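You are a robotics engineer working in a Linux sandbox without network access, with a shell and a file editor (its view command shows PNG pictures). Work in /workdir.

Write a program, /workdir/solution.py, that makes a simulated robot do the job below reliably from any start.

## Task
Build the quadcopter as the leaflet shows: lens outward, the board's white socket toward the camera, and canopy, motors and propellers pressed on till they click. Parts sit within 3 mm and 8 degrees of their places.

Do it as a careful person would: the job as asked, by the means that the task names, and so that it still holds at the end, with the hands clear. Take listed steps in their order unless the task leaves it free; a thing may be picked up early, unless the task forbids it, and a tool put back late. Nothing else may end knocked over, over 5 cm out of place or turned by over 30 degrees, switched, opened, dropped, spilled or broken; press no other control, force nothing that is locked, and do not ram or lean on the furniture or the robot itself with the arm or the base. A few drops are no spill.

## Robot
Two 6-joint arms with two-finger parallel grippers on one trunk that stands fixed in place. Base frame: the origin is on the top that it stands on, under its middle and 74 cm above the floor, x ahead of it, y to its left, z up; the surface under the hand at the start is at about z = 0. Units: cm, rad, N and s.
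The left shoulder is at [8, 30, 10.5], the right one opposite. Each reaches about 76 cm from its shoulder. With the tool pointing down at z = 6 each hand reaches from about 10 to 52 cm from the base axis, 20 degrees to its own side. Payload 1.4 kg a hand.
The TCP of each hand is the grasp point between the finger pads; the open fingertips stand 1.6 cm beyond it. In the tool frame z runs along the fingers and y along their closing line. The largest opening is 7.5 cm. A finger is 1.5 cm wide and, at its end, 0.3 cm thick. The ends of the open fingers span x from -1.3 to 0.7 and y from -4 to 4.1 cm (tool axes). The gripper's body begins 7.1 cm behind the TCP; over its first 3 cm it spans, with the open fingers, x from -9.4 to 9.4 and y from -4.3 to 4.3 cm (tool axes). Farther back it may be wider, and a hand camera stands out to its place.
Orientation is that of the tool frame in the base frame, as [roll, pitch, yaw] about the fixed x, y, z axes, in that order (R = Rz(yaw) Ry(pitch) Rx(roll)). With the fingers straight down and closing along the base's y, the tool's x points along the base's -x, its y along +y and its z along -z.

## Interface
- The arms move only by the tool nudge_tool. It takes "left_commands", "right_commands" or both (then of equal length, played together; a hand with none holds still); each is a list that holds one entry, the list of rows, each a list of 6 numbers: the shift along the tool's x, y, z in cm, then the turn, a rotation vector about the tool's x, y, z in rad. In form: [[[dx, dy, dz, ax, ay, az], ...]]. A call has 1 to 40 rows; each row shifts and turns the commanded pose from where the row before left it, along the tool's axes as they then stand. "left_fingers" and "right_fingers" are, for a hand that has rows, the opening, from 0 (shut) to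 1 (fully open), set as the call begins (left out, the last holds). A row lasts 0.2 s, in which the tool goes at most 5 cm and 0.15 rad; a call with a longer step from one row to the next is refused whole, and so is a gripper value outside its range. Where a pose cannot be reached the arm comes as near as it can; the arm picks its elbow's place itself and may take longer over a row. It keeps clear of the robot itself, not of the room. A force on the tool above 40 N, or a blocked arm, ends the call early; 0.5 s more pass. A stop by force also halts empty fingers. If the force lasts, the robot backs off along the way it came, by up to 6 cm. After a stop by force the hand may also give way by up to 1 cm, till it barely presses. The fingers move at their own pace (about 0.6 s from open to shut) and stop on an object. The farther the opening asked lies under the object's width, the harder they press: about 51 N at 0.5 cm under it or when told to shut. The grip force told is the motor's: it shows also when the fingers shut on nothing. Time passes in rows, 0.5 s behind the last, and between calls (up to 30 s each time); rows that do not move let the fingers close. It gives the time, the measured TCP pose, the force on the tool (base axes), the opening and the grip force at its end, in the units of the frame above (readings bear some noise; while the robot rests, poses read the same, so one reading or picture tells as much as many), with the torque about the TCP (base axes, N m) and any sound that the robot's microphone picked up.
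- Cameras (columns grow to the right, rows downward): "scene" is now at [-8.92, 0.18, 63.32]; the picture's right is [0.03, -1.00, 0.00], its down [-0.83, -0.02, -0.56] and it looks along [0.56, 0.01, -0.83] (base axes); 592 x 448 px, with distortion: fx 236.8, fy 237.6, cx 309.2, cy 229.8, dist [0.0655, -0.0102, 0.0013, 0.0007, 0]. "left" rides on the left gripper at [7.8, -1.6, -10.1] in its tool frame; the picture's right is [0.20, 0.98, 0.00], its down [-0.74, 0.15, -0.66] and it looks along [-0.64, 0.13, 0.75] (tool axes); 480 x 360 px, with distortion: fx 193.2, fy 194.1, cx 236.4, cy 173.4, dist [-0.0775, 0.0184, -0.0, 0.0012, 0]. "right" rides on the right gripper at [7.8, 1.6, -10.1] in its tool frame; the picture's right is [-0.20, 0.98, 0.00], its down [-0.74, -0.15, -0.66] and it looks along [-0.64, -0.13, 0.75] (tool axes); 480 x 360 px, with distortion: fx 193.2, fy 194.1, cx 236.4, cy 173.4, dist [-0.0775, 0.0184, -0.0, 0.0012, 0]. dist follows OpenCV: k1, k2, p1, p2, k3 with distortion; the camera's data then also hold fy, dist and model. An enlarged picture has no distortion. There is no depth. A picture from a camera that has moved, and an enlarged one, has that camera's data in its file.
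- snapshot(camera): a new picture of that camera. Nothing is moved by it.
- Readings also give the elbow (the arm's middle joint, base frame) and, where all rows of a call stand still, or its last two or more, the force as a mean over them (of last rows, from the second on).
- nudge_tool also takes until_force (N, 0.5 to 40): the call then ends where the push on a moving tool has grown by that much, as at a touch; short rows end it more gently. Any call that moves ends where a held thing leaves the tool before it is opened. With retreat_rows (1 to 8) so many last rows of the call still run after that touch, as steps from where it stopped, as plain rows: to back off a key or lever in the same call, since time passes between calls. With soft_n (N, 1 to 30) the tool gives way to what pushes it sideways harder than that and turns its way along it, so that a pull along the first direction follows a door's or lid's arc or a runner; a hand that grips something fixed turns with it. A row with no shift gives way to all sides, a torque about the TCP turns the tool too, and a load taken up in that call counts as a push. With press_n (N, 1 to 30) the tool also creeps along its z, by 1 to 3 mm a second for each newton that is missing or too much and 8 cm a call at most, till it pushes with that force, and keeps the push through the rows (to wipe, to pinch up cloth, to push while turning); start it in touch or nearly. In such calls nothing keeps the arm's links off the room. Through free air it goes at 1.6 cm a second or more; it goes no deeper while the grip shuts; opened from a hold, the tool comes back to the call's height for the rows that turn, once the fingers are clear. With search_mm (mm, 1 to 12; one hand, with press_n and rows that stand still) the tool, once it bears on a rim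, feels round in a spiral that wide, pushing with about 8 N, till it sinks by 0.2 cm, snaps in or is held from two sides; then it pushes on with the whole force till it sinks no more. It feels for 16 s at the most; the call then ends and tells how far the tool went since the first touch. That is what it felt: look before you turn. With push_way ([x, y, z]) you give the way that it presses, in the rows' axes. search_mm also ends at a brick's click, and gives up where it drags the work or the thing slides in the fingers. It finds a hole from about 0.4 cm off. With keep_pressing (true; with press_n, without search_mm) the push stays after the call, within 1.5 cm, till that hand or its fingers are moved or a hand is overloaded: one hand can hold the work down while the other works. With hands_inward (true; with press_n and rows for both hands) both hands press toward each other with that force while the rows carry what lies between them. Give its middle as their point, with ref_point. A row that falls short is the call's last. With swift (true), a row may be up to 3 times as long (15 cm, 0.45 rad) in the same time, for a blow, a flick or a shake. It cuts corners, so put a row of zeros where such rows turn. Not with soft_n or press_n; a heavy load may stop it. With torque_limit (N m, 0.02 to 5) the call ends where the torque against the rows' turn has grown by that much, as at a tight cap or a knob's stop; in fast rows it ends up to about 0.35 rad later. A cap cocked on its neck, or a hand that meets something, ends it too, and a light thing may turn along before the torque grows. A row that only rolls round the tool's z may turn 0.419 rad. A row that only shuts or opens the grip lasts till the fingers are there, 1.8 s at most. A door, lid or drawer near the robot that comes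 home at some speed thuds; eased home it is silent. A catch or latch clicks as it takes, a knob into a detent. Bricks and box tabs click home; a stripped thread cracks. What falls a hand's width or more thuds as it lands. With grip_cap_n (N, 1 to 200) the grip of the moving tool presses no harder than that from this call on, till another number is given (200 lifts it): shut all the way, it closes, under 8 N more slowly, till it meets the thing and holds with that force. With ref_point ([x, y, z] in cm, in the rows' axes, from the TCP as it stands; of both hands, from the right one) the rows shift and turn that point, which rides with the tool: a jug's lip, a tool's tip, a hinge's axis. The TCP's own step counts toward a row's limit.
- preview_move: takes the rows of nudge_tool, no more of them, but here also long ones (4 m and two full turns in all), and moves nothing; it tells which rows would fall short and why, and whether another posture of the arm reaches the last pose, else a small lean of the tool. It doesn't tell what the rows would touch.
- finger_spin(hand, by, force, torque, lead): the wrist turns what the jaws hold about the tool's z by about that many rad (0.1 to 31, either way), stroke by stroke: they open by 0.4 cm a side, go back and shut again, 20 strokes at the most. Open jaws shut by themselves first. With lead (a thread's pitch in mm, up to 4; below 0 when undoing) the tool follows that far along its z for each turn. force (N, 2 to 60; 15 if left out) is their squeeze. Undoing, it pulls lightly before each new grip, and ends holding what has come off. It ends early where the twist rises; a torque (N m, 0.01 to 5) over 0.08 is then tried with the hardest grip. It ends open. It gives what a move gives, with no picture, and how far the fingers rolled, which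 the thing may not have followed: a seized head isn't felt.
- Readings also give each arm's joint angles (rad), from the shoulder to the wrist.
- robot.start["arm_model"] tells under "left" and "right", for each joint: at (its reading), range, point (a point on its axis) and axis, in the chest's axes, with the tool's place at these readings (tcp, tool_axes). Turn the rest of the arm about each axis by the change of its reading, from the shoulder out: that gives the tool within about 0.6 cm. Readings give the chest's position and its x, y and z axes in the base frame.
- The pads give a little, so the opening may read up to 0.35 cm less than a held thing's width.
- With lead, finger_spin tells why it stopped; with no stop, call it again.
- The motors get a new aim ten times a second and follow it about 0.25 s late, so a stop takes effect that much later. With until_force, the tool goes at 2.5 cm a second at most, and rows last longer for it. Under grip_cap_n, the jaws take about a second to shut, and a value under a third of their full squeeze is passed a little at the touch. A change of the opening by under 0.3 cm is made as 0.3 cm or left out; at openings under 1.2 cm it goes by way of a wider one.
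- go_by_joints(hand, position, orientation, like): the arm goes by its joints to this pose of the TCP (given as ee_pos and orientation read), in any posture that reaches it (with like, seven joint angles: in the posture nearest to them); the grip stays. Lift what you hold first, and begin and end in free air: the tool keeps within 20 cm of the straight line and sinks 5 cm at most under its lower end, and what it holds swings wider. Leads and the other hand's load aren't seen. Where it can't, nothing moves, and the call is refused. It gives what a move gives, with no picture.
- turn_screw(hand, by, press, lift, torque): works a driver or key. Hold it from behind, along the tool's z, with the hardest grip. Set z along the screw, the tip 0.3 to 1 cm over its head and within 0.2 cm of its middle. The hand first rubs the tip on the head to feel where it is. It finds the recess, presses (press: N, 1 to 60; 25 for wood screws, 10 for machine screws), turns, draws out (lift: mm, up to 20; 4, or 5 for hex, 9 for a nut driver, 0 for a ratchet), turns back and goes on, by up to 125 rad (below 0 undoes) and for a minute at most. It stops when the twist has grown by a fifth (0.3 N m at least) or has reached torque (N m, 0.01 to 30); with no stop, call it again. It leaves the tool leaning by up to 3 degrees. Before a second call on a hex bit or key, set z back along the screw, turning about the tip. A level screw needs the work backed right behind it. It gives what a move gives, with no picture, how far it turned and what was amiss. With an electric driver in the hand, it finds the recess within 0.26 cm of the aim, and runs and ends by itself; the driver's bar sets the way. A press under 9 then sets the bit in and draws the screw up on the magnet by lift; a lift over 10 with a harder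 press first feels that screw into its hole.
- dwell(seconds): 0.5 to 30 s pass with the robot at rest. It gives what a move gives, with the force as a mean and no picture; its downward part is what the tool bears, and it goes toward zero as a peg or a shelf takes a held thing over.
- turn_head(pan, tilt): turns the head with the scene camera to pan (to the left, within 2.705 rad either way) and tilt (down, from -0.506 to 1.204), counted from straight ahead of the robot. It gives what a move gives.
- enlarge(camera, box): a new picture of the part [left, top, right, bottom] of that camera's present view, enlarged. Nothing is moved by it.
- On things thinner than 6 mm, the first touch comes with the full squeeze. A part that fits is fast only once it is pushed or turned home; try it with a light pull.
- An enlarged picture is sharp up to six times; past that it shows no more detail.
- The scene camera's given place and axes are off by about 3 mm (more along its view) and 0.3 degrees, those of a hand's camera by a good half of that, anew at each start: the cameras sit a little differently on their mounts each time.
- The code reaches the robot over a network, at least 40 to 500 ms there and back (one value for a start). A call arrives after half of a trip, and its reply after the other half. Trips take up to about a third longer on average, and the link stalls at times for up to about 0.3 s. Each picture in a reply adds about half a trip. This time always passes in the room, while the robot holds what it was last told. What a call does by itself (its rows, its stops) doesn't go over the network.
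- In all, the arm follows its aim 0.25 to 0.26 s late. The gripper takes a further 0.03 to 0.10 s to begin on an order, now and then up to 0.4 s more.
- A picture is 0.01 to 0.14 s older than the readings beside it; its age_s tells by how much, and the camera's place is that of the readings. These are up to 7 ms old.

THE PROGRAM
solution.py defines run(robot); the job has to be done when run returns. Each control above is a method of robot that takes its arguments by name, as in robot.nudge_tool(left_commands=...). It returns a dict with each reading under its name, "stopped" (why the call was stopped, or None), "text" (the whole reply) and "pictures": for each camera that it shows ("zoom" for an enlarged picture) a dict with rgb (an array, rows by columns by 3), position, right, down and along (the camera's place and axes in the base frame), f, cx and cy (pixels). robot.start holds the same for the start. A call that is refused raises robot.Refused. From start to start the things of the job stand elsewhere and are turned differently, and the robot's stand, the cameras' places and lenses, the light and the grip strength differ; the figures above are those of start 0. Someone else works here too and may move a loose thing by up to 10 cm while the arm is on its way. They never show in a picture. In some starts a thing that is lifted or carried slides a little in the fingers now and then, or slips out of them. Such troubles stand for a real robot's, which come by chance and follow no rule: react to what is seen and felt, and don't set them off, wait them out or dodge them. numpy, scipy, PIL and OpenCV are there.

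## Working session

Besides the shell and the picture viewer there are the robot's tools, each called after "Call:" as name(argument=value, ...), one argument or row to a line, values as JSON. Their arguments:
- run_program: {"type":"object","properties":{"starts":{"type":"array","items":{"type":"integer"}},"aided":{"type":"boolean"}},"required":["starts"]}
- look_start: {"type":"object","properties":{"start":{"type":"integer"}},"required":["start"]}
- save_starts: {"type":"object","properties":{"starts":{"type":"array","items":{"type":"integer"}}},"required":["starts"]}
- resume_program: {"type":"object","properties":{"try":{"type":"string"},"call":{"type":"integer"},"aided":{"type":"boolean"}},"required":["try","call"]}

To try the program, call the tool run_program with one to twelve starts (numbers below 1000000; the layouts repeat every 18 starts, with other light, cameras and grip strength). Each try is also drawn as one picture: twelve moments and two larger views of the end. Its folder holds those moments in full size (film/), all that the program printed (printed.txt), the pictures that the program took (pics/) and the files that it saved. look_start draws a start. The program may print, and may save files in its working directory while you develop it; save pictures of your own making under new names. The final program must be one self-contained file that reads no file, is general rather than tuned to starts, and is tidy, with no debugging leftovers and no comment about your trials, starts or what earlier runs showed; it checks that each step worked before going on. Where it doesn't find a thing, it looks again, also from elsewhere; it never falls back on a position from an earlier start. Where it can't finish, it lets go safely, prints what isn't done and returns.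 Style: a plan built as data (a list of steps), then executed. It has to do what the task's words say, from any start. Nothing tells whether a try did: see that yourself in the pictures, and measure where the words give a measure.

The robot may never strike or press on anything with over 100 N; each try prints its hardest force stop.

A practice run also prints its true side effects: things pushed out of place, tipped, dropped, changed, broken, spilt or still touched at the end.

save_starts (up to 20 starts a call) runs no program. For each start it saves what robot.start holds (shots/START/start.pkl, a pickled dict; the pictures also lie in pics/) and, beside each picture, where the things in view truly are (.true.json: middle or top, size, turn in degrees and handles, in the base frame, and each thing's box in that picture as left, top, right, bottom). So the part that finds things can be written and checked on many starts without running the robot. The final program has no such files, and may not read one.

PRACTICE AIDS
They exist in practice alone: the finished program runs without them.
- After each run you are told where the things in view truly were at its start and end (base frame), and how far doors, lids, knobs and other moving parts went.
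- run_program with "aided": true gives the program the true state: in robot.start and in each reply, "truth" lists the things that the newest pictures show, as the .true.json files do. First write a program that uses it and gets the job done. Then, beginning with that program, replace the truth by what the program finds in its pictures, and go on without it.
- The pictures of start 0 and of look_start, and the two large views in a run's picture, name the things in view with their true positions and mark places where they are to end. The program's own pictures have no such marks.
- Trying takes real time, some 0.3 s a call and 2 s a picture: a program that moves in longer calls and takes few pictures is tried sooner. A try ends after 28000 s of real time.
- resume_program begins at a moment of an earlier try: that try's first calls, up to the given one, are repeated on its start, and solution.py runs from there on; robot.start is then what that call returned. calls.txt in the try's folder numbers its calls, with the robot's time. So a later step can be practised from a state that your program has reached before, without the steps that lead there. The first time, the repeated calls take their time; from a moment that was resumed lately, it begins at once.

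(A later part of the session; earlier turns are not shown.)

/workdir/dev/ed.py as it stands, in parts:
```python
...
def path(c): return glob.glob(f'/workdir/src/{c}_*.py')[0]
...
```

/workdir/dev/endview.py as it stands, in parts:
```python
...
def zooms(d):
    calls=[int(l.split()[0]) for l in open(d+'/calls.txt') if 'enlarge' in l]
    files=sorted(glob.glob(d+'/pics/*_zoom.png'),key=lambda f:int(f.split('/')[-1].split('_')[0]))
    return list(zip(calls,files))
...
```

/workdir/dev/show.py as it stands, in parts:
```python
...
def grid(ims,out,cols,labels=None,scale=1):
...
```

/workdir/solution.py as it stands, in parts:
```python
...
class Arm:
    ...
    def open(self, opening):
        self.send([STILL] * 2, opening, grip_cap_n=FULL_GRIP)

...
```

```bash
cd /workdir && cmp solution.py tmp/built_043.py && echo same && ls runs/043_start136 && cat > tmp/measure.py <<'E'
import numpy as np
# frame, battery, board, camera, canopy, orange x2, blue x2, motors x4 (x, y, turn), from the true end lists
T={126:[(31.4,10.9,-86),(31.4,10.9,-86),(31.3,10.9,-86),(26.2,10.5,-86),(31.4,10.9,-85),(24.7,16.6),(38.0,5.2),(25.6,4.2),(37.1,17.5)],
136:[(15.4,-3.3,-1),(15.4,-3.3,179),(15.3,-3.2,-1),(15.3,-8.5,-1),(15.4,-3.3,179),(21.7,2.8),(9.1,-9.3),(9.3,3.1),(21.5,-9.6)],
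137:[(16.7,2.7,80),(16.6,2.7,80),(16.7,2.6,80),(21.8,1.8,80),(16.7,2.7,-100),(21.7,-4.5),(11.6,9.8),(23.9,7.7),(9.5,-2.4)],
138:[(24.7,-3.3,97),(24.7,-3.3,-83),(24.7,-3.2,97),(29.8,-2.6,97),(24.7,-3.3,-173),(17.8,2.1),(31.6,-8.7),(19.3,-10.2),(30.1,3.6)],
139:[(33.2,14.1,-93),(33.2,14.1,-93),(33.2,14.1,-92),(28.0,14.2,-93),(33.2,14.1,-3),(39.1,7.6),(27.3,20.5),(26.7,8.1),(39.6,20.0)],
140:[(36.8,-7.7,-102),(36.8,-7.6,-102),(36.8,-7.6,-102),(31.6,-6.6,-102),(36.8,-7.7,-12),(41.6,-15.0),(31.9,-0.4),(44.1,-2.8),(29.4,-12.5)],
141:[(39.1,7.8,83),(39.2,7.8,83),(39.1,7.8,82),(44.3,7.1,82),(39.1,7.8,173),(44.5,0.8),(33.8,14.7),(46.1,13.1),(32.2,2.5)],
142:[(17.4,5.0,-170),(17.5,5.0,-170),(17.4,5.0,-170),(16.6,10.1,-171),(17.4,5.0,-171),(22.5,12.1),(12.4,-2.2),(10.3,10.1),(24.6,-0.1)],
143:[(30.3,10.1,-90),(30.3,10.0,-90),(30.4,10.1,-90),(25.1,10.0,-90),(30.3,10.1,-1),(24.1,16.2),(36.6,3.9),(36.5,16.3),(24.2,3.8)],
144:[(31.4,10.6,-85),(31.4,10.6,95),(31.4,10.6,-86),(26.3,10.2,-85),(31.4,10.6,-85),(24.7,16.3),(38.1,4.9),(25.7,3.9),(37.1,17.3)],
145:[(22.9,7.2,-82),(22.8,7.2,98),(22.8,7.2,-82),(17.8,6.5,-82),(22.9,7.2,-171),(29.9,2.0),(15.9,12.5),(17.6,0.2),(28.1,14.2)],
146:[(17.6,-2.9,88),(17.5,-2.8,88),(17.6,-2.8,88),(22.8,-3.1,88),(17.6,-2.9,-92),(23.6,-9.3),(11.6,3.5),(11.2,-8.9),(24.0,3.1)]}
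import importlib.util as u; sp=u.spec_from_file_location('s','/workdir/solution.py'); S=u.module_from_spec(sp); sp.loader.exec_module(S)
print('CUP',S.CUP,'POCKET',S.POCKET)
w=lambda a,p:abs((a+p/2)%p-p/2)
for k,r in T.items():
    x,y,a=r[0]; c,s=np.cos(np.radians(a)),np.sin(np.radians(a)); L=[np.array([c*(p[0]-x)+s*(p[1]-y),-s*(p[0]-x)+c*(p[1]-y)]) for p in r[1:]]
    d=[np.hypot(*L[0]),np.hypot(*L[1]),np.hypot(*(L[2]-(0,-5.2))),np.hypot(*L[3])]+[np.hypot(*(abs(l)-S.CUP)) for l in L[4:]]
    t=[w(r[1][2]-a,180),w(r[2][2]-a,360),w(r[3][2]-a,360),w(r[4][2]-a,90)]
    print(k,'max mm %.1f'%(10*max(d)),'max deg',max(t),'colours',[int(np.sign(l[0]*l[1])) for l in L[4:]])
E
python3 tmp/measure.py; grep -n -i -E "trial|start [0-9]|run [0-9]|debug|todo|open\(|pickle|log\(|truth|earlier|sleep" solution.py; grep -n "^import\|^from" solution.py; sed -n 1,14p solution.py
python3 - <<'E'
import sys; sys.path.insert(0,'/workdir/dev')
from endview import *
from PIL import Image
st=[126,*range(136,147)]
grid([Image.open(zooms('/workdir/runs/043_start%d'%s)[-1][1]).convert('RGB').resize((400,300)) for s in st],'/workdir/tmp/a.png',4,[str(s) for s in st],1.0)
E
```

```text
same
calls.txt
film
film.png
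pics
printed.txt
solution.py
CUP 6.2 POCKET -4.7
126 max mm 1.0 max deg 1.0 colours [1, 1, -1, -1]
136 max mm 1.4 max deg 0.0 colours [1, 1, -1, -1]
137 max mm 1.1 max deg 0.0 colours [1, 1, -1, -1]
138 max mm 1.0 max deg 0.0 colours [1, 1, -1, -1]
139 max mm 1.7 max deg 1.0 colours [1, 1, -1, -1]
140 max mm 1.4 max deg 0.0 colours [1, 1, -1, -1]
141 max mm 1.3 max deg 1.0 colours [1, 1, -1, -1]
142 max mm 1.1 max deg 1.0 colours [1, 1, -1, -1]
143 max mm 1.4 max deg 1.0 colours [1, 1, -1, -1]
144 max mm 1.0 max deg 1.0 colours [1, 1, -1, -1]
145 max mm 1.0 max deg 1.0 colours [1, 1, -1, -1]
146 max mm 1.4 max deg 0.0 colours [1, 1, -1, -1]
318:    log = np.log(np.asarray(rgb, np.float32) + 8)
773:    def open(self, opening):
1691:        arm.open(grasp.width + 1.6)
1701:            arm.open(grasp.width + 2 * GAP_TO_TAKE)
1708:        arm.open(0)
1725:                arm.open(grasp.width + 0.6)
1753:        arm.open(arm.width + 2 * GAP_TO_LEAVE + 0.1)
6:import itertools
7:from collections import Counter, namedtuple
8:from contextlib import suppress
9:from functools import lru_cache, partial
11:import cv2
12:import numpy as np
13:from scipy.spatial import ConvexHull
14:from scipy.spatial.distance import cdist
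15:from scipy.spatial.transform import Rotation
"""Builds the quadcopter of the leaflet with two arms.

The scene camera finds the parts by fitting their shapes to its pictures. Each hand's camera then learns its arm's
errors, and guides the hand as it takes a part, stands it up or hands it on if need be, and puts it in its seat.
"""
import itertools
from collections import Counter, namedtuple
from contextlib import suppress
from functools import lru_cache, partial

import cv2
import numpy as np
from scipy.spatial import ConvexHull
from scipy.spatial.distance import cdist
```

View /workdir/tmp/a.png

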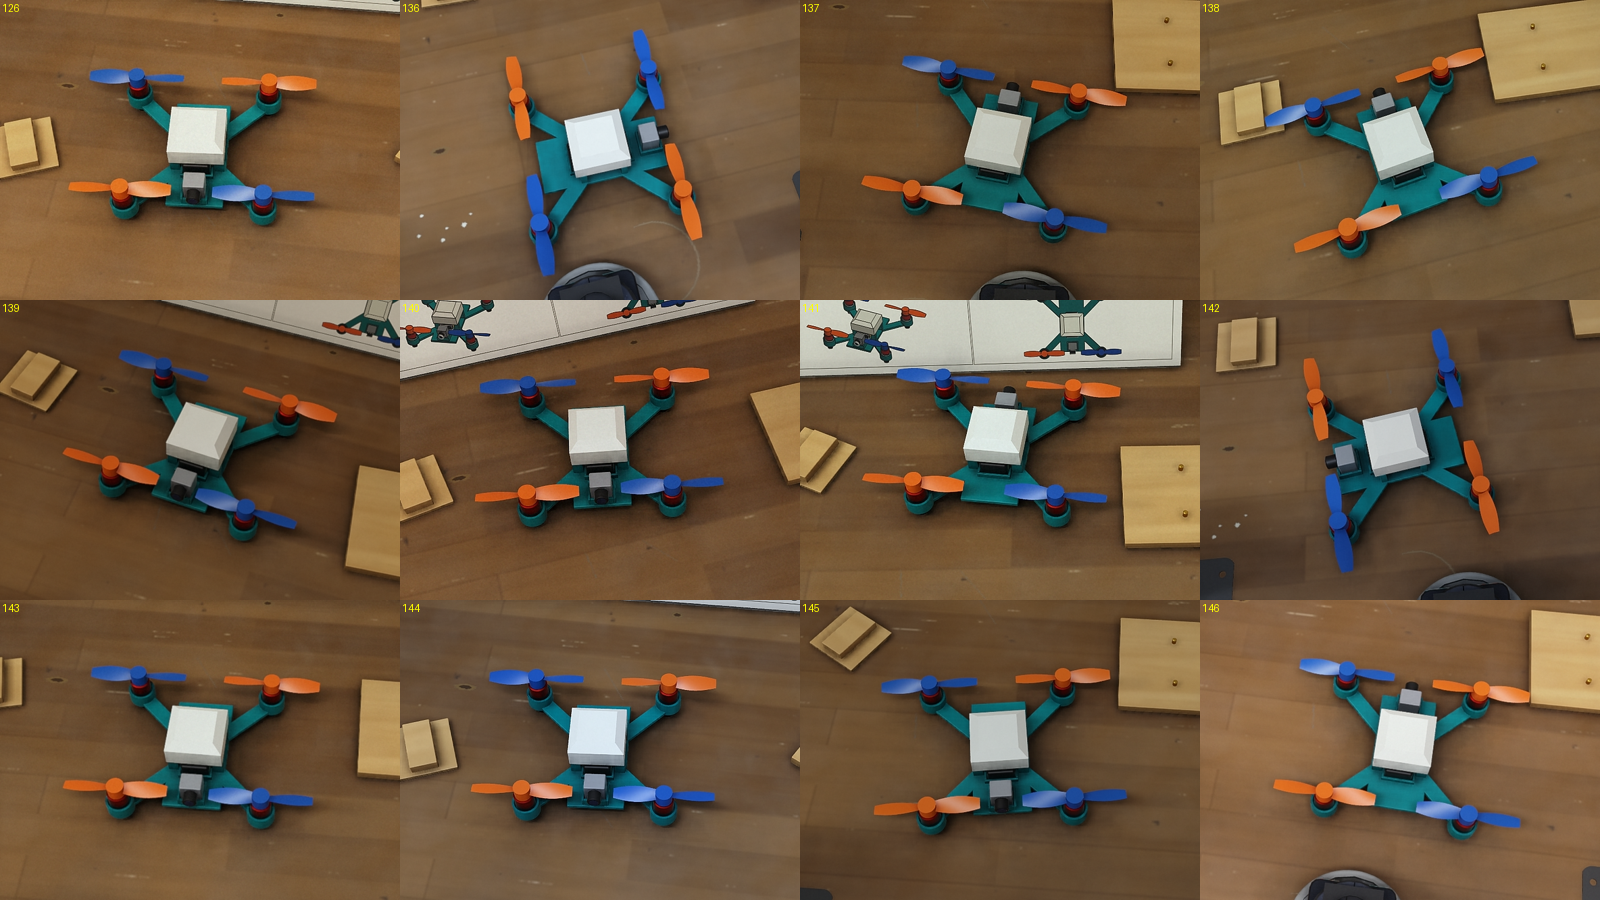

